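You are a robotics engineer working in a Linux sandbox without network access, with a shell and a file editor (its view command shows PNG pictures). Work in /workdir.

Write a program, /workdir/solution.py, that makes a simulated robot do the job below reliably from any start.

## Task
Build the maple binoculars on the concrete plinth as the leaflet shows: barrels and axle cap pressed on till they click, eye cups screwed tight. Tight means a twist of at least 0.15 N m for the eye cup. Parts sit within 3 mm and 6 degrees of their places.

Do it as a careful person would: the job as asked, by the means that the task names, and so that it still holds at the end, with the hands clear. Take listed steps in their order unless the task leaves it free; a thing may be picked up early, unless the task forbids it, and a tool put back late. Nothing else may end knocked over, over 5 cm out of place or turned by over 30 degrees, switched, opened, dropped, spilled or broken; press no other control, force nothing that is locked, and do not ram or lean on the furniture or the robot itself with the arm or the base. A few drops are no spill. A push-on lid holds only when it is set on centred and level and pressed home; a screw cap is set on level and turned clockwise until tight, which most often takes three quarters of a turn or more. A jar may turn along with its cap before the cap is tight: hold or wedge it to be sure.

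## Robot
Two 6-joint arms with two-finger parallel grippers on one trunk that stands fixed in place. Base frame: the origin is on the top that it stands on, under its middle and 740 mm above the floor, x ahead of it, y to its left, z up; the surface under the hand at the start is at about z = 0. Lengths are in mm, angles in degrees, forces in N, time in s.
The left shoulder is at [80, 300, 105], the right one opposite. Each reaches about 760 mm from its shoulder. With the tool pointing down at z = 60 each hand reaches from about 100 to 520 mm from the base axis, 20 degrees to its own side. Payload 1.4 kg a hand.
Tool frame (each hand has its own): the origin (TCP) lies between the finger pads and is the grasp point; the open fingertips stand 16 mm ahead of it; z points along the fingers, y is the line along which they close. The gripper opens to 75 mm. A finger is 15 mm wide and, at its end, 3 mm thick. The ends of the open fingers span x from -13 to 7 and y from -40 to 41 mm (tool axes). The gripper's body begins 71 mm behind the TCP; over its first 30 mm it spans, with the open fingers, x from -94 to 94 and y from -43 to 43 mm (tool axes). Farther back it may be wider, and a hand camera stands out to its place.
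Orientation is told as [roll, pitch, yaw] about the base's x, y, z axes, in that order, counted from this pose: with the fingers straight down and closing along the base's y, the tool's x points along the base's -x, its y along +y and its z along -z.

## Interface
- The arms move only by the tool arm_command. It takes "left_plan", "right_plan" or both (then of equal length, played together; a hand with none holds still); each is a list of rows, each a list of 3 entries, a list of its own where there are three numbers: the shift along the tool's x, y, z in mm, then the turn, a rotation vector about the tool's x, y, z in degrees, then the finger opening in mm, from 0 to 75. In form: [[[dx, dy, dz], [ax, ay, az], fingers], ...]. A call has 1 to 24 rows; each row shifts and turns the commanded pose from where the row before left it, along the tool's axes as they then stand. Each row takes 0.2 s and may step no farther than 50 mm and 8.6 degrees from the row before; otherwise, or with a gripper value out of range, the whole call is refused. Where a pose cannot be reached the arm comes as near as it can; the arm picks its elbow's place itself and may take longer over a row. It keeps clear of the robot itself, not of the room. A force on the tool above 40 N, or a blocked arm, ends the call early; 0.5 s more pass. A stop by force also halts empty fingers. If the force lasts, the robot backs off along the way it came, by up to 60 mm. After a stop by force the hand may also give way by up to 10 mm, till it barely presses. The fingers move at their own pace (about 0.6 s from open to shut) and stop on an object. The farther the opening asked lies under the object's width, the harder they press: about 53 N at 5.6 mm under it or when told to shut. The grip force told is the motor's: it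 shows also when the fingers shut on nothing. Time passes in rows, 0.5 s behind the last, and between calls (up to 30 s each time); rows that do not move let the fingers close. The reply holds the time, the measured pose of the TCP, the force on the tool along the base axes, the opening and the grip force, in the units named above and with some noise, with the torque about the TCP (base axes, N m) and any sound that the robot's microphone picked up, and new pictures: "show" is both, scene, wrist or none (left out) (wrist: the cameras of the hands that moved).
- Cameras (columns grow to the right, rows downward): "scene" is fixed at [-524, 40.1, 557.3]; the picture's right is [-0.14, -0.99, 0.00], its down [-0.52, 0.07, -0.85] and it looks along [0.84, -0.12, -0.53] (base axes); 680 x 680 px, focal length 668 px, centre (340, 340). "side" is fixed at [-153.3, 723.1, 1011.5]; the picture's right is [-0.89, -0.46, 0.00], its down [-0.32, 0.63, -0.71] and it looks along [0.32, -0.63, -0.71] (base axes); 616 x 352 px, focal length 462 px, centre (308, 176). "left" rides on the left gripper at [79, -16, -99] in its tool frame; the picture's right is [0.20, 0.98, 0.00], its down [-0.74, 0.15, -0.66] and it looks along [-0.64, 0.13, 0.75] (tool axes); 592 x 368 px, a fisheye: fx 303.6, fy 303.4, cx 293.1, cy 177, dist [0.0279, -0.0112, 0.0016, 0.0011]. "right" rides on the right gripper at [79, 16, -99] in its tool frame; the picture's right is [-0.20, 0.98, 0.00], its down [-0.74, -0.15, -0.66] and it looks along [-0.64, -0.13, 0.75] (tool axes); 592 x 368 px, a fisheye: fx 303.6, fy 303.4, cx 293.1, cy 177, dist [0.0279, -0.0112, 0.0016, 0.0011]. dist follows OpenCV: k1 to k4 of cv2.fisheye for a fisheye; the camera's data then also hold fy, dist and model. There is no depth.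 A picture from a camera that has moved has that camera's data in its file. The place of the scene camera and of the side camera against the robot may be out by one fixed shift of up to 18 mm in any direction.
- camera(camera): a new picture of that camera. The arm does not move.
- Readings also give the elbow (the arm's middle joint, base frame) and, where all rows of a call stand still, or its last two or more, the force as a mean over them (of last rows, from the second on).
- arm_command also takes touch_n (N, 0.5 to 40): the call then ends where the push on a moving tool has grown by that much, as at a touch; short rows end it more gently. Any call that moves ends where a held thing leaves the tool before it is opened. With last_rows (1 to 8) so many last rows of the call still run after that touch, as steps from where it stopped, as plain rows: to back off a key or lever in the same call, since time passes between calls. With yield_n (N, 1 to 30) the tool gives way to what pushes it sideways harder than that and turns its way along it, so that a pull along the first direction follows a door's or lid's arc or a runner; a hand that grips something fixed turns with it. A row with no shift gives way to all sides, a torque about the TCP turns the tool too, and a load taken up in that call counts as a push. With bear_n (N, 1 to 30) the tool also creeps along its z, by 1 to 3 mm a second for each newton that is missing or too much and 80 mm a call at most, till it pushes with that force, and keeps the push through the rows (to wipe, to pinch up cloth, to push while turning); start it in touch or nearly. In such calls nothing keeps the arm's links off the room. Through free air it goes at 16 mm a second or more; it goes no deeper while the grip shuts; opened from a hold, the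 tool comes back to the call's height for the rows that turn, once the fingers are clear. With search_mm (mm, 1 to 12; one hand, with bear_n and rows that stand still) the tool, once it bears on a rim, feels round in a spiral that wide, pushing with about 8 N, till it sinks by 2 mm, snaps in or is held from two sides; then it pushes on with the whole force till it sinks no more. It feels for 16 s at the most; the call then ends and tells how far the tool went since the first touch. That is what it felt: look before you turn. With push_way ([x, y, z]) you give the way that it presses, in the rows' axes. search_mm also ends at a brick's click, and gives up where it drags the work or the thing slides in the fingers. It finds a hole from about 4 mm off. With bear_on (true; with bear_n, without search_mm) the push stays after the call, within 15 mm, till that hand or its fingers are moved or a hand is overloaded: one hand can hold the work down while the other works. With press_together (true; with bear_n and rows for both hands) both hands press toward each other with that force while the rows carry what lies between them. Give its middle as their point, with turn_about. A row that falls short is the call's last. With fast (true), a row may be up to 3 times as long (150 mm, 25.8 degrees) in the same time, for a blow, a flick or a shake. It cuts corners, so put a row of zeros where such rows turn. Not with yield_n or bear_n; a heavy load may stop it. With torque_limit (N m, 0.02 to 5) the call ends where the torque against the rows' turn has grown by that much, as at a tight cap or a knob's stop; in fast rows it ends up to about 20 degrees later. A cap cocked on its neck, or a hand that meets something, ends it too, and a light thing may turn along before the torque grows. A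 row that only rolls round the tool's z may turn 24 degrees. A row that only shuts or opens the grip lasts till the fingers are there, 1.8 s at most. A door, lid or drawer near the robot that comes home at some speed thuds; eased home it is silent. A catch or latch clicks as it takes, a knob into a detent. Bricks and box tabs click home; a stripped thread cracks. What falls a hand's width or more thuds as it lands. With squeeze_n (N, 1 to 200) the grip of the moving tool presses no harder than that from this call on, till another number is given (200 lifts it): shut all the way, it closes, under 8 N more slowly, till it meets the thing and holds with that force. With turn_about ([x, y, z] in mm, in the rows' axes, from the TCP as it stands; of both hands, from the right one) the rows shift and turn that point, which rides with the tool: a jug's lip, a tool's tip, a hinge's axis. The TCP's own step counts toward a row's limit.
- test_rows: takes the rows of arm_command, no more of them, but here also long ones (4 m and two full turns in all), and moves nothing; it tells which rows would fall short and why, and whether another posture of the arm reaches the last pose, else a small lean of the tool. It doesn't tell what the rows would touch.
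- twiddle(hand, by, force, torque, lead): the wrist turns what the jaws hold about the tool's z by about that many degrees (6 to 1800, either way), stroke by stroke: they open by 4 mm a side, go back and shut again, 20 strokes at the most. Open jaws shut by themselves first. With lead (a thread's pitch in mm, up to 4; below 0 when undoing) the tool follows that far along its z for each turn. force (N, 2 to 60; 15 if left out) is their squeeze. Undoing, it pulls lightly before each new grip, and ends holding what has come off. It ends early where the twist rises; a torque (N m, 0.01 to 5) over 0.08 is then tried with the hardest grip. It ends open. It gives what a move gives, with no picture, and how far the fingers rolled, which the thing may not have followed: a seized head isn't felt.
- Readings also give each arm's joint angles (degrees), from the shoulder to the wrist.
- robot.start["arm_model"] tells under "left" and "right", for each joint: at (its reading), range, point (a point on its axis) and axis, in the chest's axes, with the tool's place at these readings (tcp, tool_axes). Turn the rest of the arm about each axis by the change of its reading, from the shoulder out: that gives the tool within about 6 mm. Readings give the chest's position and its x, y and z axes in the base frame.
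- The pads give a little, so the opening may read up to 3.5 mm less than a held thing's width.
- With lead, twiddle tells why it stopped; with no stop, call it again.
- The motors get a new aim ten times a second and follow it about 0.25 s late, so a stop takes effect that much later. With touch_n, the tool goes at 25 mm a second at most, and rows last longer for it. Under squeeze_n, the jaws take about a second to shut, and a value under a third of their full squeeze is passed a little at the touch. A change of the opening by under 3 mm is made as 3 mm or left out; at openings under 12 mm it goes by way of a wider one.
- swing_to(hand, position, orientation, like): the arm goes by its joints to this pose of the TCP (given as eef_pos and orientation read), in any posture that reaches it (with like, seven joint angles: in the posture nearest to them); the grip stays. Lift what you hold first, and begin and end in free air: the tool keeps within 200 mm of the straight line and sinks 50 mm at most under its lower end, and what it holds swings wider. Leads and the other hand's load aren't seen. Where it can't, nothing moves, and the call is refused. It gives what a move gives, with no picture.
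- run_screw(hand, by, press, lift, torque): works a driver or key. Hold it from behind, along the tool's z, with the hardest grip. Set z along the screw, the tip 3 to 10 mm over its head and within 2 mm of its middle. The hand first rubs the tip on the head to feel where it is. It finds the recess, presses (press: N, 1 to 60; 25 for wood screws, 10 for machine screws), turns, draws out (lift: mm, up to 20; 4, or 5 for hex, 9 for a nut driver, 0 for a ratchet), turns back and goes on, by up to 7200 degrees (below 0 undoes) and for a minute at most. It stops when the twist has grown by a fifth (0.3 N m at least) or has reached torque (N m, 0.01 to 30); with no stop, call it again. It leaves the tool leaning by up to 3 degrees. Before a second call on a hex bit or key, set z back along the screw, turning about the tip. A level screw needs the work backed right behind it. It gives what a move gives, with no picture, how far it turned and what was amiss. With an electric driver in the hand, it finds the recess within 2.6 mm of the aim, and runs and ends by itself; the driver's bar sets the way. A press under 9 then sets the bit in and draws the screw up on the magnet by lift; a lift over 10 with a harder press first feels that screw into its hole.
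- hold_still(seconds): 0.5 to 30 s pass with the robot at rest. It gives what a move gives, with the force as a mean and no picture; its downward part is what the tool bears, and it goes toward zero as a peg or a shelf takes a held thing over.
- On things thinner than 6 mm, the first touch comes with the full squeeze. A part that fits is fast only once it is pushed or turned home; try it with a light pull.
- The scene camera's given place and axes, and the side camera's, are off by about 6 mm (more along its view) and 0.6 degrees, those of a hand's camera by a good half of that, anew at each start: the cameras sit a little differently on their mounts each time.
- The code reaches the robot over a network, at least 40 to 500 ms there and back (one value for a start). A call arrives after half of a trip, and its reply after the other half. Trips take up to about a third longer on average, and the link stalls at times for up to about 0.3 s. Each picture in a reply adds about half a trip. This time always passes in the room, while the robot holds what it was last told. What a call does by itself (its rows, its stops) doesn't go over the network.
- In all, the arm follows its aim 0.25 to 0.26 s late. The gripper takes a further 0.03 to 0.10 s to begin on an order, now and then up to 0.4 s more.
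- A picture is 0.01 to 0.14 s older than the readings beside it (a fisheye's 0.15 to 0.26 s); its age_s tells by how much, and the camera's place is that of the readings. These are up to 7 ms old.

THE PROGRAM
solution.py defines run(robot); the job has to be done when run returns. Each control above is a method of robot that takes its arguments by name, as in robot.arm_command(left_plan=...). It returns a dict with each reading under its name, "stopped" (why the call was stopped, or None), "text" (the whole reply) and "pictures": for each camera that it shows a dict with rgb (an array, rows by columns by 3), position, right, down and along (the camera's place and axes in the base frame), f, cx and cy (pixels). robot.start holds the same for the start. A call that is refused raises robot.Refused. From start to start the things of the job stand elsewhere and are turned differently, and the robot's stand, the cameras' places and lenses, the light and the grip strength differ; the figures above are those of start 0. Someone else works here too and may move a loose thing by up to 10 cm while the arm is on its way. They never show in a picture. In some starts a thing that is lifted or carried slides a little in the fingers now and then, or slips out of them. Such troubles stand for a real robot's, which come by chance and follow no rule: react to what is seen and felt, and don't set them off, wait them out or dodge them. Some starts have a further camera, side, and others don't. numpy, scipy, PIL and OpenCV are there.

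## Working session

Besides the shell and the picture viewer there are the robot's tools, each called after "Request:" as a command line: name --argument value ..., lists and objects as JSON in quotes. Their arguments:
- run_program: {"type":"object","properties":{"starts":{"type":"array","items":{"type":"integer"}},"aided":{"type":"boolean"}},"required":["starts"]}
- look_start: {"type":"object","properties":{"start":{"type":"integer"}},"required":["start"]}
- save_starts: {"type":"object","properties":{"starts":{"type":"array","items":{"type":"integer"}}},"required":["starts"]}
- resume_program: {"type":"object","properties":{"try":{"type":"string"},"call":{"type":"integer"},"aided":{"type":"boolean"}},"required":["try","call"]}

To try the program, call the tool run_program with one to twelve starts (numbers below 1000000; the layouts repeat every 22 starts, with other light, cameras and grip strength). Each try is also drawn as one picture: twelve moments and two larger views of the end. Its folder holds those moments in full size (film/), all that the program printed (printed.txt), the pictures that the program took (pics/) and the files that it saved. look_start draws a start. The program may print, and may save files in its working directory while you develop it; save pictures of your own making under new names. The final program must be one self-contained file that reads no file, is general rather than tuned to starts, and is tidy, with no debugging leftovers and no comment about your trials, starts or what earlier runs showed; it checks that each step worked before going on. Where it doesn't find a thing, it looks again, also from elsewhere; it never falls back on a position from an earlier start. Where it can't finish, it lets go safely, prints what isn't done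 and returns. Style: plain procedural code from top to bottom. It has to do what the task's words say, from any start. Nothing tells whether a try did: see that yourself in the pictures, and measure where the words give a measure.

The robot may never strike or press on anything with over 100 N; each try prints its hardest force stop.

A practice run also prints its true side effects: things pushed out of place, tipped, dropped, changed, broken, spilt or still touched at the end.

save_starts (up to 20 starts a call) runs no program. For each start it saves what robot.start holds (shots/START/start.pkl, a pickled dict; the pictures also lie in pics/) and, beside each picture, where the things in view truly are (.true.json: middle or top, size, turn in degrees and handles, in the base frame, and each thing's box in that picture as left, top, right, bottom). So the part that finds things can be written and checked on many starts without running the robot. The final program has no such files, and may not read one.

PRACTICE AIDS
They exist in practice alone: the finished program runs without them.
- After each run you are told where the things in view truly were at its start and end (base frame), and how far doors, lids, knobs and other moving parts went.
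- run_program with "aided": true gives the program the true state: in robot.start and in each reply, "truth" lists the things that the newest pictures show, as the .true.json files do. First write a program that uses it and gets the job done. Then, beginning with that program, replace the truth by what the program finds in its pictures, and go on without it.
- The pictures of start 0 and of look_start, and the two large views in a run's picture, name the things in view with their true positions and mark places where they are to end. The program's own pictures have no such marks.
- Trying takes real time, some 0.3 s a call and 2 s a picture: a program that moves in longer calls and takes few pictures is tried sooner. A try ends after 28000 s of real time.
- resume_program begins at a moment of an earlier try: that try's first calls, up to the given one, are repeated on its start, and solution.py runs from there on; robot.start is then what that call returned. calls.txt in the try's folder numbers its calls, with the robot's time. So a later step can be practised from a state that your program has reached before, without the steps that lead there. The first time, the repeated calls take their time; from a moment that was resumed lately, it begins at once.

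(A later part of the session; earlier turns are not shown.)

```bash
cd /workdir; cat src/6_survey.py
```

```text
# ---------------------------------------------------------------- the table

CELL = 8
CELL_AXES = np.arange(-300, 1100, CELL), np.arange(-1000, 900, CELL)
CELLS = grid(*CELL_AXES, [0])
MAP_SHAPE = tuple(len(axis) for axis in CELL_AXES)


def cell_colours(view, z=0):
    """The colour that each cell of the table shows at the height z (-1 if it is not in view), and its pixel."""
    pixels = project(view, apply(inv(view.pose), CELLS + z * UP))
    open_to = within(view, pixels, 2) & (sample(view.hand, pixels) == 0)
    return np.where(open_to, sample(view.colours, pixels).astype(int), -1), pixels


def bare_cells(view):
    colours, pixels = cell_colours(view)
    plain = cv2.erode((view.colours == COLOUR_INDEX["table"]).astype(np.uint8), np.ones((3, 3)))
    return (colours >= 0) & (sample(plain, pixels) > 0) & (norm(CELLS - view.pose[:3, 3], axis=1) < 4 * view.pose[2, 3])


def map_table(views):
    """Outlines the table top. Its sides that face away from the robot count as walls."""
    bare = np.any([bare_cells(view) for view in views], 0).reshape(MAP_SHAPE).astype(np.uint8)
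    _, labels, sizes, _ = cv2.connectedComponentsWithStats(cv2.morphologyEx(bare, cv2.MORPH_OPEN, np.ones((4, 4))))
    cells = CELLS[((labels > 0) & (sizes[labels, 4] > 0.1 * sizes[1:, 4].max())).ravel(), :2]
    sides = ConvexHull(cells).equations
    job.inland = -(CELLS[:, :2] @ sides[:, :2].T + sides[:, 2]).max(1)
    job.walls = sides[sides[:, 0] > -0.3] * [1, 1, -1] - [0, 0, 5]


def board_pose(x, y, yaw):
    return shift(x, y) @ turn(2, yaw) @ turn(1, BOARD_LEAN)


def find_leaflet(views):
    """Places the leaflet's board where the pictures show white on it and bare table round its foot."""
    def evidence(z):
        white, bare = np.zeros((2, len(CELLS)), np.float32)
        for view in views:
            colours, pixels = cell_colours(view, z)
            bright = np.log(sample(view.tone[..., 1], pixels)) > view.light + 0.25
            white += (colours > 0) & (colours <= COLOUR_INDEX["concrete"]) & bright
            bare += colours == COLOUR_INDEX["table"]
        return (np.minimum(white, 3) / 3 - 3 * np.minimum(bare, 2) / 2).reshape(MAP_SHAPE), np.minimum(bare, 1).reshape(MAP_SHAPE)

    across = np.linspace(-0.48, 0.48, 13) * BOARD_WIDTH
    probes = [(evidence(z)[0], grid([z * np.tan(BOARD_LEAN * DEG) + 4], across)) for z in (10, 60, 120, 190, 250)]
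    around = np.vstack([grid([-8, -24], across), grid([10, 40], np.array([-1, 1]) * (BOARD_WIDTH / 2 + 12))])
    probes.append((evidence(0)[1], around))
    best = (-np.inf, None)
    for yaw in np.arange(-80, 80, 1.5):
        score = np.zeros(MAP_SHAPE, np.float32)
        for image, points in probes:
            for step in np.round(points @ turn(2, yaw)[:2, :2].T / CELL).astype(int):
                score += np.roll(image, -step, (0, 1))
        score = np.where(job.inland > 0, score.ravel(), -np.inf)
        if score.max() > best[0]:
            best = (score.max(), (*CELLS[score.argmax(), :2], yaw))
    x, y, yaw = best[1]
    job.leaflet = [fixture(BOARD, board_pose(x, y, yaw)), fixture(STAND, shift(x, y) @ turn(2, yaw))]


def free_room(ignore=None):
    """How far each cell of the table top lies from its edge and from all that stands on it."""
    room, top = job.inland.copy(), job.inland > 0
    for thing in job.parts + job.fixtures + job.leaflet:
        if not thing.holder and thing is not ignore:
            for z in (5, 25):
                room[top] = np.minimum(room[top], distance_to(thing.form.layers, apply(inv(thing.pose), CELLS[top] + z * UP)))
    return room


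def label_sign(views):
    """How plainly the pictures show the red label on the plinth's -y side (above 0) or on its +y side."""
    plinth, total = named("plinth")[0], 0
    for view, side in itertools.product(views, (-1, 1)):
        place_camera(view)
        pose, redness = seen_pose(view, plinth), []
        for along in (np.arange(-18, 19, 4), np.r_[-70:-39:6, 40:71:6]):
            points = grid(along, [side * 45.4], (13, 16, 19))
            pixels = project(view, apply(pose, points[in_sight(view, plinth, pose, points)]))
            if len(pixels) > 12:
                tone = sample(view.tone, pixels)
                redness.append(np.percentile(np.log(tone[:, 0] / tone[:, 1]), 60))
        eye = inv(pose)[:3, 3]
        if len(redness) == 2 and side * unit(eye)[1] > 0.3:
            total -= side * np.clip((redness[0] - redness[1] - 0.1) / 0.1, -1, 2) * min(1, 300 / norm(eye))
    return total


# ---------------------------------------------------------------- looking round

def outlook(arm, azimuth, radius, z, tilt, aside=0, roll=0):
    """Postures with the hand at a place round the arm's base. Angles count towards the robot's middle."""
    inward = -np.sign(arm.base[1, 3])
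    hand = turn(1, -np.asarray(tilt)) @ DOWN @ turn(0, inward * np.asarray(aside)) @ turn(2, inward * np.asarray(roll))
    hand[..., 0, 3], hand[..., 2, 3] = radius, z
    return solve(np.eye(4), turn(2, inward * np.asarray(azimuth)) @ hand)


def park(arm):
    """Draws the arm back over its own base."""
    rests = outlook(arm, np.array([0, -20, -40, 20]), 150, 165, 5)
    arm.rest = rests[np.argmax(np.minimum(clearance(arm, rests, 75), 25))]
    if np.abs(arm.rest - posture(arm)).max() > 3:
        travel(arm, arm.rest)


def draw_back(arm):
    """The first move, when nothing is known of the room: straight back towards the base."""
    arm.rest = np.r_[posture(arm)[0], outlook(arm, 0, 150, 165, 5)[1:]]
    free_move(arm, between(posture(arm), arm.rest))


def look_round(arm):
    """Pictures from close to the arm's base, turned every way so that its errors show."""
    views = []
    for place in ((25, 175, 160, 5, 0, 0), (40, 190, 190, 20, 10, 15), (60, 165, 150, 0, 0, -15),
                  (80, 200, 200, 25, -10, 10), (50, 215, 230, 35, 15, 40), (30, 160, 150, 0, -20, -35),
                  (5, 140, 135, -10, 0, 0), (-10, 210, 220, 30, 0, -25), (-40, 170, 170, 10, 15, 20)):
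        goal = outlook(arm, *place)
        if slack(arm, goal) > 2 and clearance(arm, goal[None], 75)[0] > ROOM and lowest(arm, goal[None])[0] > TALLEST_PART + 10:
            travel(arm, goal)
            views.append(look(arm, searching=True))
    park(arm)
    return views


def study(views):
    """Makes a new map of the parts from these pictures. Gives the length of the edges that agree with it."""
    for part in list(job.parts):
        forget(part)
    for view in views + views:
        read_view(view)
    return sum(fit.length for view in views for fit in view.seen.values())


def calibrate(arm, views):
    """Learns an arm's errors on a map of its own. The first picture sways the outcome, so several are tried."""
    outcomes = []
    for first in range(3):
        arm.error = ERROR_MEAN.copy()
        set_doubt(arm.slot, ERROR_SPREAD)
        outcomes.append((study(views[first:] + views[:first]), arm.error, job.doubt[arm.slot, arm.slot].copy()))
    for part in list(job.parts):
        forget(part)
    _, arm.error, doubt = max(outcomes, key=lambda outcome: outcome[0])
    job.doubt[arm.slot, arm.slot] = 3 * doubt


def survey():
    """Learns each arm's errors, then makes one map from all the pictures."""
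    views = []
    for arm in job.arms.values():
        draw_back(arm)
    for arm in job.arms.values():
        own = look_round(arm)
        calibrate(arm, own)
        views += own
    study(views)
    fixed = [new_view(picture, name) for name, picture in job.robot.start["pictures"].items() if name not in job.arms]
    map_table(views + fixed)
    find_leaflet(views)
    job.surveyed = True
    search(views + fixed)
    if "plinth" in lacking():
        raise Trouble("the plinth is not to be found")
    face_label(views)


def face_label(views):
    """Turns the plinth's axes so that the label is on its -y side, with more pictures if need be."""
    plinth = named("plinth")[0]
    for x, y in ((0, 90), (0, -90), (60, 60), (-60, -60), (60, -60), (-60, 60)):
        if abs(label_sign(views)) > 1.5:
            break
        views = views + look_over(np.exp(-norm(CELLS - apply(plinth.pose, np.array([x, y, 0])), axis=1) / 15))
    if abs(label_sign(views)) < 0.5:
        raise Trouble("the plinth's label is not to be seen")
    plinth.pose = plinth.pose @ turn(2, 0 if label_sign(views) > 0 else 180)


def best_outlooks(weights):
    """Arms and free postures from which a picture shows most of the weighted cells well, the best first."""
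    chosen = job.random.choice(len(CELLS), 200, p=weights / weights.sum())
    found = []
    for arm in job.arms.values():
        places = grid(np.arange(-75, 110, 15), np.arange(130, 660, 55), (125, 170, 230), (-15, 5, 25, 45), (0,), (-45, 0, 45))
        goals = outlook(arm, *places.T)
        goals = goals[slack(arm, goals) > 4]
        tools = tool_pose(arm, goals)
        gain = well_seen(arm.view, apply(inv(tools @ mount(arm)), CELLS[chosen])).sum(1)
        gain *= tools[:, 1, 3] * np.sign(arm.base[1, 3]) > -60
        gain /= 1 + np.abs((goals - posture(arm)) / STRIDE).max(1) / 60 + 0.5 * (arm is not job.working)
        order = np.argsort(-gain)[:400]
        order = order[(clearance(arm, goals[order], 75) > 25) & (lowest(arm, goals[order]) > TALLEST_PART + 15)][:4]
        found += [(gain[i], arm, goals[i]) for i in order]
    return [entry[1:] for entry in sorted(found, key=lambda entry: -entry[0])]


def look_over(weights):
    """Takes a picture of the weighted cells. Gives a list of that view, or an empty one if no arm gets there."""
    for arm, goal in best_outlooks(weights):
        try:
            take_over(arm)
            arm.opening = 75.0
            travel(arm, goal)
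        except Trouble:
            continue
        return [look(arm, searching=True)]
    return []


def well_seen(view, seen):
    """How good a picture gives of points in the camera's axes, from 0 to 1."""
    pixels = project(view, seen)
    open_to = within(view, pixels, 25) & (sample(cv2.dilate(view.hand, np.ones((31, 31))), pixels) == 0)
    return open_to * np.clip((400 - norm(seen, axis=-1)) / 150, 0, 1)


def hints(view):
    """How strongly each cell is suggested by a patch of about the size and colour of a lacking part."""
    strength = np.zeros(len(CELLS))
    for patch in patches(view, lacking())[0]:
        spot = on_level(view, patch.pixel, 8)
        size = np.sqrt(patch.area / np.pi) * norm(spot - view.pose[:3, 3]) / view.focal[0]
        if any(SHAPES[name].colour == patch.colour and 0.35 < size / SHAPES[name].size < 1.3 for name in lacking()):
            strength += np.exp(-(norm(CELLS - spot, axis=1) / 25) ** 2)
    return strength


def search(views, near=None, tries=25):
    """Looks where the pictures hint at a part or have not shown bare table, till no part is lacking."""
    interest = np.ones(len(CELLS)) if near is None else 0.01 + np.exp(-(norm(CELLS[:, :2] - near[:2], axis=1) / 120) ** 2)
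    interest *= np.min([norm(CELLS - arm.base[:3, 3], axis=1) for arm in job.arms.values()], 0) < 760
    hinted = [(view, hints(view)) for view in views if lacking()]
    for view in views:
        interest *= np.where(bare_cells(view), 0.05 if view.arm else 0.3, 1)
    for _ in range(tries):
        if not lacking():
            return
        weights = (interest + 30 * sum(strength for _, strength in hinted)) * (free_room() > 15)
        known = lacking()
        for view in look_over(weights):
            left = np.where(bare_cells(view), 0.03, 1 - 0.7 * well_seen(view, apply(inv(view.pose), CELLS)))
            interest *= left
            hinted = [(old, strength * left * (lacking() == known or hints(old) > 0.01)) for old, strength in hinted]
            hinted.append((view, 0.3 * left * hints(view)))


def take_over(arm):
    """Gets the other arm out of the way of this one."""
    if job.working is not arm:
        park(other_arm(arm))
    job.working = arm
```

```bash
cd /workdir; cat src/7_hand.py
```

```text
# ---------------------------------------------------------------- ways to hold a part

ALL_ROUND = np.arange(0, 360, 15)
TILTS = (-42, -36, -30, -24, -12, 0, 10, 17, 25, 35, 40, 44, 49, 55, 60)


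def site(width, tips, x=0, yaws=ALL_ROUND, cost=0):
    """A place to grip an upright part: its width there, the fingertips' height, and the ways the hand may face."""
    return Record(width=width, tips=tips, x=x, yaws=yaws, cost=cost)


SITES = {
    "lens hood": [site(56, 13)],
    "lens": [site(41, 6.5)],
    "barrel": [site(15.8, 55)],
    "bridge": [site(42, 2, yaws=(0, 180)), site(6.6, 35, cost=4)],
    "prism housing": [site(48, 10, yaws=(0, 180)), site(6.6, 38, x=20, cost=4)],
    "yoke": [site(30.2, 2, x=x, yaws=(0, 180), cost=abs(x) / 8) for x in (0, -14, 14, -29, 29)],
    "focus ring": [site(26.4, 2.5)],
    "dioptre ring": [site(26.4, 2.5)],
    "axle cap": [site(16.2, 3)],
    "long eyepiece": [site(24.2, 8)],
    "short eyepiece": [site(24.2, 3)],
    "eye cup": [site(31, 8)],
}


def lies(pose):
    return slant(pose) > 45


def lying_pose(form, x, y, yaw):
    return shift(x, y, form.lying[1]) @ turn(2, yaw) @ turn(1, form.lying[0])


def site_tools(place, yaws, tilts):
    """Tool poses, in the part's axes, with the lowest corner of the fingertips at the site's height."""
    tools = shift(place.x) @ pointing(yaws, tilts) @ inv(PINCH)
    tools[..., 2, 3] += place.tips + 6 * np.cos(tilts * DEG) + 6.3 * np.abs(np.sin(tilts * DEG))
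    return tools


def grips(part, pose):
    """The ways to grip a part that rests at this pose, in groups of one width: tool poses in the part's axes."""
    if lies(pose):
        rolls, yaws, tilts = grid((-30, -15, 0, 15, 30), (0, 180), np.arange(-40, 63, 6)).T
        z = 16 if part.name == "barrel" else part.form.height / 2
        level = inv(pose) @ shift(*apply(pose, z * UP)) @ turn(2, heading(pose[:, 2]))
        width = -2 * side_distance(next(layer for layer in part.form.layers if layer.z1 > z), z * UP)
        return [Record(tools=turn(2, rolls) @ level @ pointing(yaws, tilts) @ inv(PINCH), width=width,
                       tilts=tilts, cost=(rolls / 20) ** 2)]
    groups = []
    for place in SITES[part.name]:
        yaws, tilts = grid(place.yaws, TILTS).T
        groups.append(Record(tools=site_tools(place, yaws, tilts), width=place.width, tilts=tilts,
                             cost=place.cost + ((tilts - 10) / 20) ** 2))
    return groups


def wide(width):
    return min(width + 18, 75)


def away(tools):
    """The direction in which the hand comes and goes."""
    return unit(UP - tools[..., :3, 2])


def hand_cost(arm, tools, opening, rise=0, ignore=()):
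    """How awkward it is for the hand to stand at these poses, to leave them, and to come down on them by rise.

    At the top of the rise it may lean by a few degrees.
    """
    poses = np.stack([tools] * 4)
    poses[1:, :, 2, 3] += np.array([3, 3, 3 + rise])[:, None]
    poses[2, :, :3, 3] += 20 * away(tools)
    joints = solve(true_base(arm), poses)
    margins, room = slack(arm, joints), np.zeros(len(tools))
    margin = (margins + np.array([0, 0, 4, 4])[:, None]).min(0)
    for stage in joints[1:4 if rise else 3]:
        fine = np.flatnonzero((margin > 2) & (room >= 0))
        if len(fine):
            clear = clearance(arm, stage[fine], opening, ignore, laden=False)
            room[fine] = np.where(clear < 3, -1, np.maximum(room[fine], 20 / np.maximum(clear, 3)))
    return np.where((margin > 2) & (room >= 0), room + 25 / np.maximum(margin, 2), np.inf)


def wariness(tools):
    """The extra cost of tool poses that are like those that have been tried before."""
    return sum(8 * np.exp(-norm((tools - tool)[:, :3] * [2, 2, 2, 0.03], axis=(1, 2))) for tool in job.tried)


def holds(part, pose, ignore=()):
    """The grips by which the arms can take a part from this pose, each with its cost."""
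    found = []
    for arm, group in itertools.product(job.arms.values(), grips(part, pose)):
        tools = pose @ group.tools
        cost = group.cost + hand_cost(arm, tools, wide(group.width), ignore=[part, *ignore]) + wariness(tools)
        order = [i for i in np.argsort(cost) if np.isfinite(cost[i])]
        if not part.form.period and not lies(pose):
            order = list({group.tilts[i]: i for i in order[::-1]}.values())
        if order:
            found.append(Record(arm=arm, tools=group.tools[order], cost=cost[order], width=group.width))
    return found


def cheapest(options):
    return min((option for option in options if option), key=lambda option: option.cost, default=None)


def best_grip(part, ways, goals, rise=0, ignore=()):
    """Of these ways to take a part, the easiest that also takes it to one of the goals; or None."""
    options = []
    for way in ways:
        tools = (goals[:, None] @ way.tools).reshape(-1, 4, 4)
        cost = hand_cost(way.arm, tools, way.width + 10, rise, [part, *ignore]).reshape(len(goals), -1) + way.cost
        cost += np.array([(slant(goal) / 15) ** 2 * (not lies(goal)) for goal in goals])[:, None]
        goal, tool = np.unravel_index(cost.argmin(), cost.shape)
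        if np.isfinite(cost.min()):
            options.append(Record(part=part, arm=way.arm, tool=way.tools[tool], width=way.width, goal=goals[goal],
                                  cost=cost.min() + (way.arm is not job.working)))
    return cheapest(options)


# ---------------------------------------------------------------- taking and leaving

def in_hand(part):
    """A held part's pose in the tool's axes."""
    return mount(part.holder) @ part.pose


def lead_point(arm):
    """The point of the hand that matters: the held part's origin, or the pinch of the fingers."""
    return in_hand(held_by(arm)) if held_by(arm) else PINCH


def straight(arm, goal, pace=4):
    """The postures that take the hand's lead point straight to a pose."""
    return glide(arm, posture(arm), lead_point(arm), goal, pace)


def way_off(arm, joints, ignore=()):
    """Postures that lead from these joints into free air, or as far as there is room."""
    tool = tool_pose(arm, joints)
    direction = UP if held_by(arm) else away(tool)
    path = glide(arm, joints, lead_point(arm), shift(*120 * direction) @ tool @ lead_point(arm), 10.1)
    room = clearance(arm, np.vstack([joints, path]), arm.opening, ignore, laden=False)
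    free = (clearance(arm, path, arm.opening) > ROOM + 6) & (lowest(arm, path) > TALLEST_PART + 10)
    cramped = room[2:] < min(room[:2].min() - 1, 8)
    return path[:np.argmax(np.r_[free[:-1] | cramped, True]) + 1]


def way_to(arm, goal, ignore=()):
    """Postures that take the hand's lead point from free air to just short of a pose."""
    joints = solve(true_base(arm), goal @ inv(lead_point(arm)))
    if slack(arm, joints) < -8:
        raise Trouble(f"the {arm.name} arm does not reach")
    return way_off(arm, glide(arm, joints, lead_point(arm), goal, 10)[-1], ignore)[::-1]


def leave(arm):
    """Takes the hand from where it has worked into free air."""
    free_move(arm, way_off(arm, posture(arm)))


def sight(arm, part, within_mm=12, close=False):
    """Looks at a part, which has to be where it is thought to be. From close by, its edges have to show."""
    before = part.pose
    job.last_place = before[:3, 3]
    view = look(arm, searching=True)
    if not known(part) or part.number not in view.seen and (
            close or colour_share(view, part, seen_pose(view, part), "table") > 0.15):
        forget(part)
        raise Trouble(f"the {part.name} is not where it was")
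    if norm(gap(before, part.pose)[:3]) > within_mm:
        raise Trouble(f"the {part.name} has moved")


def weighing(axes, tolerances):
    """Weights for a miss, from tolerances along and about these axes."""
    return block_diag(axes[:3, :3].T, axes[:3, :3].T) / np.array(tolerances, float)[:, None]


def surround(grip):
    """Brings the open fingers round a part."""
    arm, part = grip.arm, grip.part
    tool = part.pose @ grip.tool
    drive(arm, straight(arm, shift(z=1.5) @ tool @ PINCH))
    if settle(arm, PINCH, tool @ PINCH, weighing(turn(2, heading(tool[:, 1])), [1.5, 1.2, 0.9, 1.5, 1.2, 2])) > 4:
        raise Trouble(f"the hand does not get round the {part.name}")


def pick(grip):
    """Grips a part, measures how it sits in the hand, and lifts it."""
    arm, part = grip.arm, grip.part
    job.last_grip, part.taken_from = part.pose @ grip.tool, part.pose
    take_over(arm)
    arm.opening = wide(grip.width)
    travel(arm, way_to(arm, part.pose @ grip.tool @ PINCH, [part])[0])
    sight(arm, part)
    free_move(arm, way_to(arm, part.pose @ grip.tool @ PINCH, [part]))
    sight(arm, part, close=True)
    surround(grip)
    set_fingers(arm, 0)
    if not grip.width - 5 < arm.width < grip.width + 2:
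        add_doubt(part, [5, 5, 0, 0, 0, 10])
        set_fingers(arm, wide(grip.width))
        raise Trouble(f"the grip on the {part.name} has failed")
    arm.opening = max(grip.width - 10, 0)
    tool = tool_pose(arm)
    part.pose = shift(*tool[:2, 1] * (tool[:3, 1] @ (tool - part.pose @ grip.tool)[:3, 3])) @ part.pose
    add_doubt(part, [1, 1, 0.1, 0.7, 0.7, 3])
    view = look(arm)
    by_state = seen_by_state(view, part)
    doubt = by_state @ job.doubt @ by_state.T
    part.pose, part.holder, part.width, part.planned = seen_pose(view, part), arm, arm.width, grip.goal @ grip.tool
    set_doubt(part.slot, np.zeros(6))
    job.doubt[part.slot, part.slot] = doubt
    leave(arm)


def feel_hold(arm):
    """Makes sure that the part is still in the hand."""
    part = held_by(arm)
    if arm.width < part.width - 3:
        lose(part, world_pose(part)[:3, 3])
        raise Trouble(f"the {part.name} has slipped out")


def check_hold(arm):
    feel_hold(arm)
    look(arm)


def let_go(arm, pose, spreads):
    """Opens the hand. The part is expected to come to rest at this pose."""
    feel_hold(arm)
    part = held_by(arm)
    part.pose, part.holder = pose, None
    reset_doubt(part, spreads)
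    set_fingers(arm, part.width + 12)


def touch_down(part, pose):
    """The pose lowered or raised till the part touches the table."""
    return shift(z=-apply(pose, part.form.skin)[:, 2].min()) @ pose


def put_down(arm):
    """Sets the held part on the table as planned. A part that leans a little rights itself."""
    part = held_by(arm)

    def lowered():
        return touch_down(part, part.planned @ in_hand(part))

    travel(arm, way_to(arm, lowered())[0])
    check_hold(arm)
    free_move(arm, way_to(arm, lowered()))
    check_hold(arm)
    for _ in range(3):
        height = apply(world_pose(part), part.form.skin)[:, 2].min()
        if height > 0.7:
            drive(arm, straight(arm, shift(z=-height - 2) @ world_pose(part)))
    pose = world_pose(part)
    if lies(pose):
        rest = lying_pose(part.form, *pose[:2, 3], heading(pose[:, 2]))
    else:
        rest = shift(*pose[:2, 3]) @ turn(2, heading(pose[:, 0]))
    scatter = 3 + abs(slant(pose) - slant(rest)) / 3
    let_go(arm, rest, [scatter, scatter, 0.15, 0.15, 0.15, scatter])
    leave(arm)
    sight(arm, part, 30)
```

```bash
cd /workdir; sed -n 1,330p src/8_build.py
```

```text
# ---------------------------------------------------------------- the leaflet

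def leaflet_steps(plinth):
    """The steps in their order. Sides count from the plinth's label: -1 is left, 1 is right.

    A part goes over or into its guides (a step, and x and z of the guide's top) till it lies on its bed.
    """
    steps = []

    def step(name, guides, bed, level, side=0):
        steps.append(Record(name=name, guides=guides, bed=bed, level=level, side=side, number=len(steps),
                            meant=None, part=None, done=False))
        return steps[-1]

    base, sides = Record(part=plinth), (-1, 1)
    hoods = {side: step("lens hood", [(base, side * BARREL_X, 32)], base, 22) for side in sides}
    for side in sides:
        step("lens", [(hoods[side], 0, 33)], hoods[side], 25.7)
    pegs = {side: (step("barrel", [(hoods[side], 0, 33)], hoods[side], 25.7), 0, 75) for side in sides}
    bridge = step("bridge", [pegs[-1], pegs[1]], pegs[-1][0], 52)
    pins = {side: (step("prism housing", [pegs[side]], bridge, 10, side), 20, 78) for side in sides}
    yoke = step("yoke", [pins[-1], pins[1]], pins[-1][0], 32)
    focus = step("focus ring", [(bridge, 0, 74)], yoke, 11)
    dioptre = step("dioptre ring", [pins[1]], yoke, 11)
    step("axle cap", [(bridge, 0, 74)], focus, 13)
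    left = step("long eyepiece", [pins[-1]], yoke, 11)
    right = step("short eyepiece", [pins[1]], dioptre, 12)
    step("eye cup", [pins[-1]], left, 26)
    step("eye cup", [pins[1]], right, 14)
    return steps


def standing(step):
    return step.part.pose if step.part else seat(step)[0]


def seat(step):
    """Where a step's part belongs, as the parts under it now stand, and how far above that it meets its guides."""
    tops = np.array([apply(standing(guide), np.array([x, 0, z])) for guide, x, z in step.guides])
    bed = standing(step.bed)
    facing = heading(tops[1] - tops[0]) if len(tops) > 1 else heading(bed[:, 0]) + 180 * (step.side > 0)
    level = (bed @ [*apply(inv(bed), tops.mean(0))[:2], step.level, 1])[2]
    return shift(*tops.mean(0)[:2], level) @ turn(2, facing), tops[:, 2].max() - level


def spins(form, spacing=360):
    """The turns about its own axis that leave a part looking alike."""
    return turn(2, np.arange(0, 360, form.period or spacing))


DROP = {"lens": 3}  # let go this far above the seat, as the fingers cannot follow
THREAD = {"eye cup": 3.7}  # rests this far above the seat till it is screwed down
PRESSED = ("barrel", "axle cap")
HOVER = 4.5
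CHAMFERS = 1.2  # how far a part goes down over its guides' top before it has to fit
SWAY = [0.3, 0.3, 0.02, 0.05, 0.05, 0.1]  # how a guide may move from one picture to the next
PLAY = 0.65  # between a part and its guide


def grip_for(step, part, pose):
    """The best way to take a part from this pose straight to its seat, once the steps before are done; or None."""
    if lies(pose):
        return None
    before = [other for other in job.steps[:step.number] if not other.part]
    gone = [other for other in job.parts if not other.built and other.name in {s.name for s in before} - {step.name}]
    job.planned = [fixture(SHAPES[other.name], seat(other)[0]) for other in before]
    place, depth = seat(step)
    goals = shift(z=DROP.get(part.name, 0)) @ place @ spins(part.form, 20)
    grip = best_grip(part, holds(part, pose, gone), goals, depth + 3, gone)
    job.planned = []
    return grip


# ---------------------------------------------------------------- moving a part to where it can be taken

def spots(part, arms):
    """Free places on the table for a part, the handiest for these arms first."""
    room = free_room(part) - part.form.size * 0.75
    radii = [norm(CELLS - arm.base[:3, 3], axis=1) for arm in job.arms.values()]
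    mover = np.min([norm(CELLS - arm.base[:3, 3], axis=1) for arm in arms], 0)
    plinth = named("plinth")[0]
    builder = radii[np.argmin([norm(plinth.pose[:3, 3] - arm.base[:3, 3]) for arm in job.arms.values()])]
    cost = 150 / np.clip(room, 1, 60) + ((mover - 340) / 150) ** 2 + ((builder - 320) / 150) ** 2
    cost += 3 * np.exp(-distance_to(plinth.form.layers, apply(inv(plinth.pose), CELLS)) / 60)
    cost[(room < 15) | (CELLS[:, 0] < 20)] = np.inf
    while np.isfinite(cost.min()):
        spot = CELLS[cost.argmin()]
        cost[norm(CELLS - spot, axis=1) < 35] = np.inf
        yield spot


def set_downs(part, spot, leaning):
    """The poses in which a part may be let go to stand on a spot. One that was lying may be left leaning."""
    if leaning:
        return np.array([touch_down(part, shift(*spot) @ turn(2, yaw) @ turn(1, lean))
                         for yaw in ALL_ROUND[::2] for lean in (0, 14, 28)])
    return shift(*spot) @ turn(2, job.random.uniform(0, 360, 1) if part.form.period else ALL_ROUND)


def best_move(step, part):
    """The grip that moves a part, standing it up if it lies, to where it is easily taken to its seat; or None."""
    def standing_on(spot):
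        grip = best_grip(part, ways, set_downs(part, spot, lies(part.pose)), 10)
        return grip, grip and grip_for(step, part, grip.goal if part.form.period else shift(*spot))

    def lying_on(spot):
        grip = best_grip(part, ways, lying_pose(part.form, *spot[:2], job.random.uniform(0, 360))[None], 10)
        return grip, grip and best_grip(part, holds(part, grip.goal), set_downs(part, spot, True), 10)

    ways, options = holds(part, part.pose), []
    if not ways:
        return None
    for attempt in (standing_on, lying_on) if lies(part.pose) else (standing_on,):
        for spot in itertools.islice(spots(part, [way.arm for way in ways]), 24):
            grip, onward = attempt(spot)
            if onward:
                grip.cost, grip.onward_cost = grip.cost + onward.cost, onward.cost
                options.append(grip)
            if len(options) == 4:
                break
        if options:
            break
    return cheapest(options)


def tracks(part, middle):
    """Shifts along the table that take a part into easier reach or freer room, each with its gain, the best first."""
    shifts = np.vstack([turn(2, ALL_ROUND)[:, :3, 0] * length for length in (35, 65)])
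    places = middle + np.linspace(0, 1, 5)[:, None, None] * shifts
    cells = np.round((places - CELLS[0]) / CELL).astype(int)
    room = free_room(part).reshape(MAP_SHAPE)[cells[..., 0], cells[..., 1]] - 0.75 * part.form.size
    radius = np.min([norm(places - arm.base[:3, 3], axis=-1) for arm in job.arms.values()], 0)
    cost = np.maximum(np.abs(radius - 380) - 120, 0) / 2 - np.minimum(room, 40) / 4
    gains = cost[0] - cost[-1] - np.maximum(np.minimum(room[0], 5) - room.min(0), 0)
    return [(gains[i], shifts[i]) for i in np.argsort(-gains) if gains[i] > 4]


# How far behind a part's edge and how far below its top the fingertips may go to push it, and the cost of that.
HOOKS = np.array([(7, -1, 10), (11, 1, 6), (16, 3, 2), (16, 7, 0)])


def hook_behind(arm, part, edge, track):
    """The easiest pose of the shut fingers behind a point of a part's upper edge, to draw it along a track."""
    hooks, tilts, rolls = grid(range(len(HOOKS)), (0, 20, 35, 48, 54, 58, 61), (-105, -90, 0, 90, 105)).T
    behind, below, cost = HOOKS[hooks.astype(int)].T
    tools = pointing(heading(edge - arm.base[:3, 3]), tilts) @ turn(2, rolls)
    behind = behind + 6 * np.abs(tools[:, :3, 0] @ unit(track))
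    tools[:, :3, 3] = edge - np.outer(behind, unit(track)) - np.outer(below, UP)
    tools = tools @ shift(z=-6) @ inv(PINCH)
    apart = distance_to(part.form.layers, apply(inv(part.pose) @ tools, arm.balls[:, :3])) - arm.balls[:, 3]
    cost = np.where(apart.min(1) > 0, cost + 27 + tilts / 15 + wariness(tools), np.inf)
    for share in (0, 0.5, 1):
        fine = np.isfinite(cost)
        cost[fine] += hand_cost(arm, shift(*share * track) @ tools[fine], 0, ignore=[part]) / 2
    return Record(part=part, arm=arm, tool=inv(part.pose) @ tools[cost.argmin()], track=track, cost=cost.min())


def best_push(part):
    """The best way to push a part to where it is easier to grip; or None."""
    body = apply(part.pose, np.vstack(part.form.body))
    middle = np.r_[body[:, :2].mean(0), min(body[:, 2].max(), 50)]
    sides, options = ConvexHull(body[:, :2]).equations, []
    for gain, track in tracks(part, middle):
        if options and cheapest(options).cost < 30 - gain:
            break
        way = unit(track)
        facing = np.maximum(-sides[:, :2] @ way[:2], 0.01)
        for aside in (0, -0.3, 0.3) if part.form.period else (0,):
            point = middle + aside * part.form.size * np.cross(UP, way)
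            depths = -(sides[:, :2] @ point[:2] + sides[:, 2]) / facing
            for arm in job.arms.values() if depths.min() > 0 and facing[depths.argmin()] > 0.75 else []:
                push = hook_behind(arm, part, point - depths.min() * way, track)
                push.cost += 10 * abs(aside) + 20 * (1 - facing[depths.argmin()]) - gain
                options += [push] if np.isfinite(push.cost) else []
    return cheapest(options)


def push_along(push):
    """Hooks the shut fingers behind a part and draws it along the table. It has to be looked for afterwards."""
    arm, part = push.arm, push.part
    job.tried.append(part.pose @ push.tool)

    def over(height):
        return shift(z=height) @ part.pose @ push.tool @ PINCH

    take_over(arm)
    arm.opening = 0.0
    travel(arm, way_to(arm, over(8))[0])
    sight(arm, part)
    free_move(arm, way_to(arm, over(8)))
    sight(arm, part)
    drive(arm, straight(arm, over(8)))
    settle(arm, PINCH, over(8), weighing(np.eye(4), [2, 2, 3, 3, 3, 4]), 3)
    down = straight(arm, over(0), 2)
    path = np.vstack([down, down[-1:], down[-1:], glide(arm, down[-1], PINCH, shift(*push.track + 12 * unit(push.track)) @ over(0), 4)])
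    forces = np.clip(np.arange(len(path)) - len(down) + 1, 0, 2)
    command(arm, [aim + strain_for(arm, joints, force) for aim, joints, force in zip(leading(arm, path)[0], path, forces)])
    lose(part, part.pose[:3, 3] + push.track)
    leave(arm)


CRAMPED = 26  # a way to carry or push a part that costs more than this is likely to fail


def easing(step, part, ignore=None):
    """The best way to carry a part to a better place, else to push it, were a neighbour not there; or None."""
    parts = job.parts
    job.parts = [other for other in parts if other is not ignore]
    try:
        move = best_move(step, part)
        return move if move and move.cost < CRAMPED else cheapest([move, best_push(part)])
    finally:
        job.parts = parts


def move_nearer(step, part):
    """Moves a part that cannot be taken straight to its seat, or first a part that is in its way. Tells whether it could."""
    move = easing(step, part)
    for other in sorted(job.parts, key=lambda other: norm((other.pose - part.pose)[:3, 3]))[1:4]:
        later = [later for later in job.steps if later.name == other.name and not later.part]
        if later and not other.built and (not move or move.part is part and move.cost > CRAMPED):
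            freed = easing(step, part, other)
            if freed and (not move or freed.cost < move.cost - 8):
                move = best_move(later[0], other) or move
    if move and "track" in vars(move):
        push_along(move)
    elif move:
        pick(move)
        put_down(move.arm)
    return bool(move)


def set_aside(arm):
    """Puts the held part back on the table: standing on a handy spot, else where it was taken, else lying."""
    part = held_by(arm)
    way = Record(arm=arm, tools=inv(in_hand(part))[None], cost=np.zeros(1), width=part.width)
    places = list(itertools.islice(spots(part, [arm]), 24))
    choices = [shift(*spot) @ turn(2, ALL_ROUND) for spot in places]
    if norm(touch_down(part, part.taken_from) - part.taken_from) < 5:
        choices.append(part.taken_from[None])
    for spot in places if part.form.lying else []:
        choices.append(np.vstack([lying_pose(part.form, *spot[:2], yaw) @ spins(part.form, 30) for yaw in ALL_ROUND[::2]]))
    for poses in choices:
        grip = best_grip(part, [way], poses, 10)
        if grip:
            part.planned = grip.goal @ grip.tool
            return put_down(arm)
    raise Trouble(f"there is no place to put the {part.name} down")


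# ---------------------------------------------------------------- putting a part on

def best_spin(arm, step):
    """How to turn the held part about its axis so that the hand has the most room at the seat."""
    part = held_by(arm)
    (place, depth), options = seat(step), spins(part.form, 10)
    tools = shift(z=DROP.get(part.name, 0)) @ place @ options @ inv(in_hand(part))
    cost = hand_cost(arm, tools, part.width + 10, depth + 3)
    planned = np.array([norm(rotvec(tool @ inv(part.planned))) for tool in tools])
    return options[np.argmin(np.minimum(cost, 50) + planned / 30)]


def off_seat(part, step):
    """How a part stands against its seat: x, y and z in the seat's axes, and its turn about the vertical."""
    pose = inv(seat(step)[0]) @ world_pose(part)
    return np.r_[pose[:3, 3], wrap(heading(pose[:, 0]), part.form.period) if part.form.period else 0]


def by_seat(step, spin, offset):
    """The pose that stands against the seat by such an offset."""
    return seat(step)[0] @ shift(*offset[:3]) @ turn(2, offset[3]) @ spin


def level_out(arm, goal):
    """Takes the held part to a pose, minding its slant more than its place."""
    part = held_by(arm)
    free_move(arm, straight(arm, goal))
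    settle(arm, in_hand(part), goal, weighing(np.eye(4), [1.5, 1.5, 2, 0.7, 0.7, 1 if part.form.period else 6]))


def bring_over(arm, step):
    """Carries the held part to just above its guides. Gives its turn about its axis."""
    part, spin = held_by(arm), best_spin(arm, step)

    def over(height):
        return by_seat(step, spin, [0, 0, seat(step)[1] + height, 0])

    travel(arm, way_to(arm, over(HOVER))[0])
    check_hold(arm)
    free_move(arm, way_to(arm, over(HOVER)))
    check_hold(arm)
    level_out(arm, over(HOVER))
    return spin


def shoulder_sweep(arm, point):
    """How the shoulder shifts and turns the hand at this point for each mm that it raises it."""
    sweep = jacobian(chain(true_base(arm), posture(arm)), point)[:, 1]
    return sweep / sweep[2]


def dip(arm, distance):
    """Lowers the held part by the shoulder alone, which stirs no other joint."""
    start = posture(arm)
    rate = jacobian(chain(true_base(arm), start), world_pose(held_by(arm))[:3, 3])[2, 1]
    drive(arm, np.linspace(start, start - np.eye(6)[1] * distance / rate, 4)[1:])


def line_up(arm, step, spin, offset):
    """Holds the part so that a dip takes it through this offset. Gives the offset that it will truly pass."""
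    part, allowed = held_by(arm), slant(world_pose(held_by(arm))) + 2.5
    tolerances = [0.25, 0.25, 1.5, 3, 3, {0: 8, 180: 0.3, 360: 0.8}[part.form.period]]
    for attempt in range(9):
        for guide, _, _ in step.guides:
            add_doubt(guide.part, SWAY)
        check_hold(arm)
        entry = by_seat(step, spin, offset)
        sweep = shoulder_sweep(arm, entry[:3, 3])
        weights = weighing(np.eye(4), tolerances) @ (np.eye(6) - np.outer(sweep * [1, 1, 0, 1, 1, 1], np.eye(6)[2]))
        goal = nudge(entry, sweep * (HOVER + CHAMFERS))
        if norm(weights @ gap(world_pose(part), goal)) < 1.2 + 0.1 * attempt:
            break
        if slant(world_pose(part)) > allowed:
            level_out(arm, shift(z=3) @ goal)
            allowed = slant(world_pose(part)) + 2.5
        else:
            settle(arm, in_hand(part), goal, weights * 0.8, 2)
    now = off_seat(part, step)
```

```bash
cd /workdir; sed -n 331,800p src/8_build.py; cat src/9_run.py
```

```text
    return now - (now[2] - offset[2]) * np.r_[sweep[:3] @ seat(step)[0][:3, :3], 0]


def strain_for(arm, joints, force):
    """How far the commands have to lead the joints for the hand to bear down with this force."""
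    poses = chain(true_base(arm), joints)
    return -force * jacobian(poses, (poses[6] @ lead_point(arm))[:3, 3])[2] / DEG / 1000 / STIFFNESS


def press(arm, forces):
    """Presses the held part straight down with each force in turn, unless it slides off. Tells whether it has clicked."""
    joints, start, job.heard = posture(arm), world_pose(held_by(arm)), ""
    rest = rest_aim(arm, joints) + friction(arm, joints) * (JOINTS == 1)
    for low, high in zip((0,) + forces, forces):
        command(arm, [rest + strain_for(arm, joints, force) for force in np.linspace(low, high, 5)[1:]])
        if job.heard or arm.aim is None or norm(gap(start, world_pose(held_by(arm)))[:2]) > 4:
            break
    relax(arm)
    return "snap" in job.heard or "click" in job.heard


def engage(arm, step, spin):
    """Tries the held part on its guides till it goes in, or clicks home. Gives the offset at which it did.

    A picture leaves the part's place in doubt, most of all along the line of sight. That doubt is kept as a cloud
    of possible errors, which each blocked try thins out by where and how high it was blocked.
    """
    part = held_by(arm)
    place, depth = seat(step)
    sight_line = unit(place[:3, 3] + depth * UP - (tool_pose(arm) @ mount(arm))[:3, 3]) @ place[:3, :3]
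    errors = job.random.normal(size=(2000, 4)) * [0.35, 0.35, 0.7, 0.3]
    errors += np.outer(job.random.normal(size=2000), np.r_[sight_line, 0])
    errors[::4] *= 2.5
    belief = np.ones(len(errors))
    span = part.form.layers[0].x1 * (len(step.guides) > 1)

    def fits(offsets):
        miss = offsets[..., None, :] + errors
        return 1 / (1 + (np.hypot(miss[..., 0], np.abs(miss[..., 1]) + span * DEG * np.abs(miss[..., 3])) / PLAY) ** 6)

    def height():
        return off_seat(part, step)[2] - depth

    for _ in range(7):
        options = -errors[job.random.choice(len(errors), 150, p=belief / belief.sum())] * [1, 1, 0, span > 0]
        wanted = options[np.argmax(fits(options) @ belief)] + [0, 0, depth - CHAMFERS, 0]
        offset = line_up(arm, step, spin, wanted)
        if norm((offset - wanted)[:2]) > 1.5:
            continue
        dip(arm, max(height(), 0) + 5)
        blocked_at = height()
        if step.name in PRESSED and press(arm, (10, 17, 23, 29, 35)):
            return offset
        if step.name not in PRESSED and height() > -3:
            press(arm, (4,))
        if step.name not in PRESSED and height() < -3:
            return offset
        belief *= (1.02 - fits(offset)) * (0.1 + np.exp(-0.5 * (blocked_at + errors[:, 2]) ** 2))
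        dip(arm, min(height(), 0) - HOVER - 1.5)
    raise Trouble(f"the {part.name} does not go on")


def slide_home(arm, step, spin, offset):
    """Lowers the part down its guides, and jiggles it where it stops short."""
    part, goal = held_by(arm), DROP.get(step.name, 0) + THREAD.get(step.name, 0)
    for attempt in range(8):
        jiggle = job.random.normal(size=4) * [1, 1, 0, 2] * (attempt > 1)
        depth = max(goal - 2, off_seat(part, step)[2] - (40 if attempt == 0 else 8))
        drive(arm, straight(arm, by_seat(step, spin, np.r_[offset[:2], depth, offset[3]] + jiggle), 3))
        if off_seat(part, step)[2] < goal + 1.3 + 0.4 * attempt:
            return
    raise Trouble(f"the {part.name} sticks on its way down")


SETTLING = [0.7, 0.7, 1, 0.7, 0.7, 1.5]  # how a part may come to rest on its guides


def resting(step):
    return shift(z=THREAD.get(step.name, 0)) @ seat(step)[0]


def find_on_guides(arm, step, part):
    """Looks at what height a part has come to rest on its guides. Gives the share of its edges that are seen."""
    part.built = True
    view = look(arm)
    part.built = False
    if part.number in view.seen and view.seen[part.number].share > 0.7:
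        return view.seen[part.number].share

    def fit_at(height):
        part.pose = shift(z=height) @ resting(step)
        reset_doubt(part, np.multiply(SETTLING, 1.5))
        return try_part(view, part) or Record(share=0)

    fit = fit_at(max(np.arange(0, seat(step)[1] + 3, 3), key=lambda height: fit_at(height).share - 0.2 * (height > 0)))
    if fit.share > 0.5:
        use_fit(view, part, fit)
    return fit.share


def count_as_built(step, part):
    if off_seat(part, step)[2] > THREAD.get(step.name, 0) + 3 or slant(part.pose) > 5:
        raise Trouble(f"the {part.name} has stuck above its seat")
    part.built, step.part = True, part


def put_on(arm, step):
    part = held_by(arm)
    spin = bring_over(arm, step)
    offset = engage(arm, step, spin)
    if step.name not in PRESSED:
        slide_home(arm, step, spin, offset)
    let_go(arm, resting(step), SETTLING)
    leave(arm)
    find_on_guides(arm, step, part)
    count_as_built(step, part)


# ---------------------------------------------------------------- screwing

STROKE_STEP = 5  # degrees for a row
TIGHT = 0.5  # N m as read, of which up to 0.2 is the joints' friction


def turning_poses(part, yaws, tilt):
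    """Tool poses round an upright part's axis."""
    return shift(*part.pose[:3, 3]) @ site_tools(SITES[part.name][0], np.asarray(yaws), tilt)


def best_stroke(part):
    """The arm, tilt and yaws, in clockwise order, of the longest easy turn about a part's axis."""
    yaws, options = np.arange(540, -180, -STROKE_STEP), []
    for arm, tilt in itertools.product(job.arms.values(), range(10, 40, 5)):
        cost = hand_cost(arm, turning_poses(part, yaws[:len(yaws) // 2], tilt), SITES[part.name][0].width + 12, ignore=[part])
        for count in (7, 11, 15, 19):
            worst = np.lib.stride_tricks.sliding_window_view(np.tile(cost, 2), count).max(1)
            first = worst.argmin()
            options.append(Record(arm=arm, tilt=tilt, yaws=yaws[first:first + count],
                                  cost=worst[first] + 100 / count + tilt / 5 + (arm is not job.working)))
    if not np.isfinite(cheapest(options).cost):
        raise Trouble(f"there is no room to turn the {part.name}")
    return cheapest(options)


def turn_through(arm, path):
    """Turns the gripped part, bearing down lightly, and row by row once it resists. Tells whether it is tight."""
    aims = [aim + strain_for(arm, joints, 4) for aim, joints in zip(leading(arm, path)[0], path)]
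    command(arm, aims, torque_limit=0.15)
    twists = [0, 0]
    for aim in aims[norm(path - posture(arm), axis=1).argmin() + 1:] if arm.aim is None else []:
        twists.append(command(arm, [aim, aim])[arm.name + "_wrist_torque"][2])
        if arm.aim is None:
            set_fingers(arm, 45)
            raise Trouble(f"the {arm.name} arm was stopped as it turned")
        if twists[-1] > TIGHT or min(twists[-3:]) > 0.7 * TIGHT:
            return True
    return False


def untwist(arm, part):
    """Turns a tight part back a little. That takes no torque: what it sits on returns to the middle of its play."""
    axis = shift(*part.pose[:3, 3])
    drive(arm, straight(arm, axis @ turn(2, 5) @ inv(axis) @ tool_pose(arm) @ PINCH))


def screw_tight(step):
    """Turns a step's part clockwise, stroke by stroke, till it is tight on its seat."""
    part = step.part
    stroke = best_stroke(part)
    arm, width = stroke.arm, SITES[part.name][0].width

    def postures():
        return solve(true_base(arm), turning_poses(part, stroke.yaws, stroke.tilt))

    def start():
        return turning_poses(part, stroke.yaws[0], stroke.tilt) @ PINCH

    take_over(arm)
    arm.opening = width + 12
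    travel(arm, way_to(arm, start(), [part])[0])
    look(arm)
    free_move(arm, way_to(arm, start(), [part]))
    view = look(arm)
    if part.number not in view.seen and colour_share(view, part, seen_pose(view, part), part.form.colour) < 0.3:
        step.part = None
        lose(part, part.pose[:3, 3])
        raise Trouble(f"the {part.name} has fallen off")
    free_move(arm, straight(arm, start()))
    for _ in range(60):
        add_doubt(part, [0.3, 0.3, 0.4, 0.1, 0.1, 0])
        look(arm)
        settle(arm, PINCH, start(), weighing(turn(2, stroke.yaws[0]), [1, 0.7, 1.2, 1.5, 1.5, 4]))
        set_fingers(arm, 0)
        gripped = width - 6 < arm.width < width + 2
        tight = gripped and turn_through(arm, postures()[1:])
        if tight:
            untwist(arm, part)
        set_fingers(arm, width + 12)
        if not gripped:
            raise Trouble(f"the grip on the {part.name} has failed")
        if tight:
            break
        free_move(arm, postures()[norm(postures() - posture(arm), axis=1).argmin()::-1])
    leave(arm)
    look(arm)
    if not tight or off_seat(part, step)[2] > 2:
        raise Trouble(f"the {part.name} is not tight on its seat")


# ---------------------------------------------------------------- the job

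MOST_PARTS = 20


def begin(robot):
    start = robot.start
    vars(job).clear()
    vars(job).update(robot=robot, arms={}, parts=[], leaflet=[], planned=[], dropped=set(), table_colour={}, working=None,
                     walls=np.array([[1.0, 0, -2000]]), surveyed=False, steps=[], tried=[],
                     last_grip=np.eye(4), last_place=None,
                     heard="", mishaps=(Trouble, robot.Refused, ValueError, IndexError, TypeError),
                     doubt=np.zeros((2 * ERRORS + 6 * MOST_PARTS,) * 2), random=np.random.default_rng(0))
    job.fixtures = [fixture(POST, shift()), fixture(POLE, shift(z=55) @ turn(1, -19))]
    for i, (name, y) in enumerate((("right", -300), ("left", 300))):
        model = start["arm_model"][name]
        left, _, right = np.linalg.svd(np.array(model["tool_axes"]).T)
        tool = shift(*model["tcp"]) @ shift(z=105.1)
        tool[:3, :3] = left @ right
        camera = inv(tool) @ picture_pose(start["pictures"][name])
        arm = Record(name=name, base=shift(60, y), mount=camera, balls=hand_balls(camera[:3, 3]),
                     slot=slice(ERRORS * i, ERRORS * (i + 1)), error=ERROR_MEAN.copy(), lead=LEAD_MEAN.copy(),
                     lead_doubt=np.diag(LEAD_SPREAD.ravel() ** 2), kick=np.array([KICK, KICK]),
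                     aim=None, rows=0, read=np.zeros(6), told=np.zeros(6), opening=75.0)
        set_doubt(arm.slot, ERROR_SPREAD)
        job.arms[name] = arm
        job.fixtures.append(fixture(ARM_BASE, arm.base))
    take_readings(start)
    for arm in job.arms.values():
        arm.view = new_view(start["pictures"][arm.name], arm.name)


def loose(step):
    return [part for part in named(step.name) if not part.built]


def over_seat(step, point):
    return point is not None and norm(point[:2] - seat(step)[0][:2, 3]) < 20


def prepare(step):
    """Stands a step's part up or moves it, before the work is tall. Tells whether there is no more to do for now."""
    parts = [part for part in loose(step) if all(part is not other.meant for other in job.steps[:step.number])]
    grip = cheapest(grip_for(step, part, part.pose) for part in parts)
    step.meant = grip and grip.part
    return bool(grip) or not move_nearer(step, parts[-1])


def carry_out(step):
    """Does the next thing towards a step. Tells whether the step is done."""
    if not step.part:
        parts = [part for part in loose(step) if over_seat(step, part.pose[:3, 3])] or loose(step)
        grip = cheapest(grip_for(step, part, part.pose) for part in parts)
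        if not grip:
            if not any(move_nearer(step, part) for part in parts):
                raise Trouble(f"the {step.name} cannot be got at")
            return False
        move = grip.cost > 10 and best_move(step, grip.part)
        if move and move.onward_cost < grip.cost - 3:
            pick(move)
            put_down(move.arm)
            return False
        pick(grip)
        put_on(grip.arm, step)
    if step.name in THREAD:
        screw_tight(step)
    step.done = True
    return True


def free_hand():
    """Takes the working hand clear and puts down what it holds."""
    arm = job.working
    if arm:
        leave(arm)
        if held_by(arm):
            check_hold(arm)
            set_aside(arm)


def find_lost():
    """Looks for a part that has got away: on its guides if it was lost over them, and on the table."""
    step = next(step for step in job.steps if not step.part)
    if step.name in lacking() and over_seat(step, job.last_place):
        part = add_part(step.name, resting(step))
        reset_doubt(part, SETTLING)
        if find_on_guides(job.working, step, part) < 0.65:
            forget(part)
        elif step.name not in PRESSED:
            count_as_built(step, part)
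    search([], job.last_place)
    if lacking():
        raise Trouble("not found: " + ", ".join(lacking()))


def persist(action, step):
    """Repeats an action till it is done, and sets things straight after each trouble."""
    troubles, upset = 0, False
    for _ in range(30):
        try:
            if upset:
                free_hand()
            upset = False
            if lacking():
                find_lost()
            if action(step):
                return
        except job.mishaps as trouble:
            print(f"Trying again: {trouble}.")
            job.tried.append(job.last_grip)
            troubles, upset = troubles + 1, True
            if troubles == 12:
                break
    raise Trouble("too many tries have failed")


def finish():
    """Puts down what is held, takes the hands clear, and tells how far the job has got."""
    for _ in range(3):
        try:
            free_hand()
            for arm in job.arms.values():
                park(arm)
            break
        except job.mishaps as trouble:
            print(f"The hands are not clear yet: {trouble}.")
    undone = [step.name for step in job.steps if not step.done] if job.steps else ["all steps"]
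    print("Not done: " + ", ".join(undone) + "." if undone else "The binoculars are built.")


def run(robot):
    begin(robot)
    try:
        survey()
        job.steps = leaflet_steps(named("plinth")[0])
        for step in job.steps:
            persist(prepare, step)
        for step in job.steps:
            persist(carry_out, step)
    except job.mishaps as trouble:
        print(f"Stopping: {trouble}.")
    finish()
```

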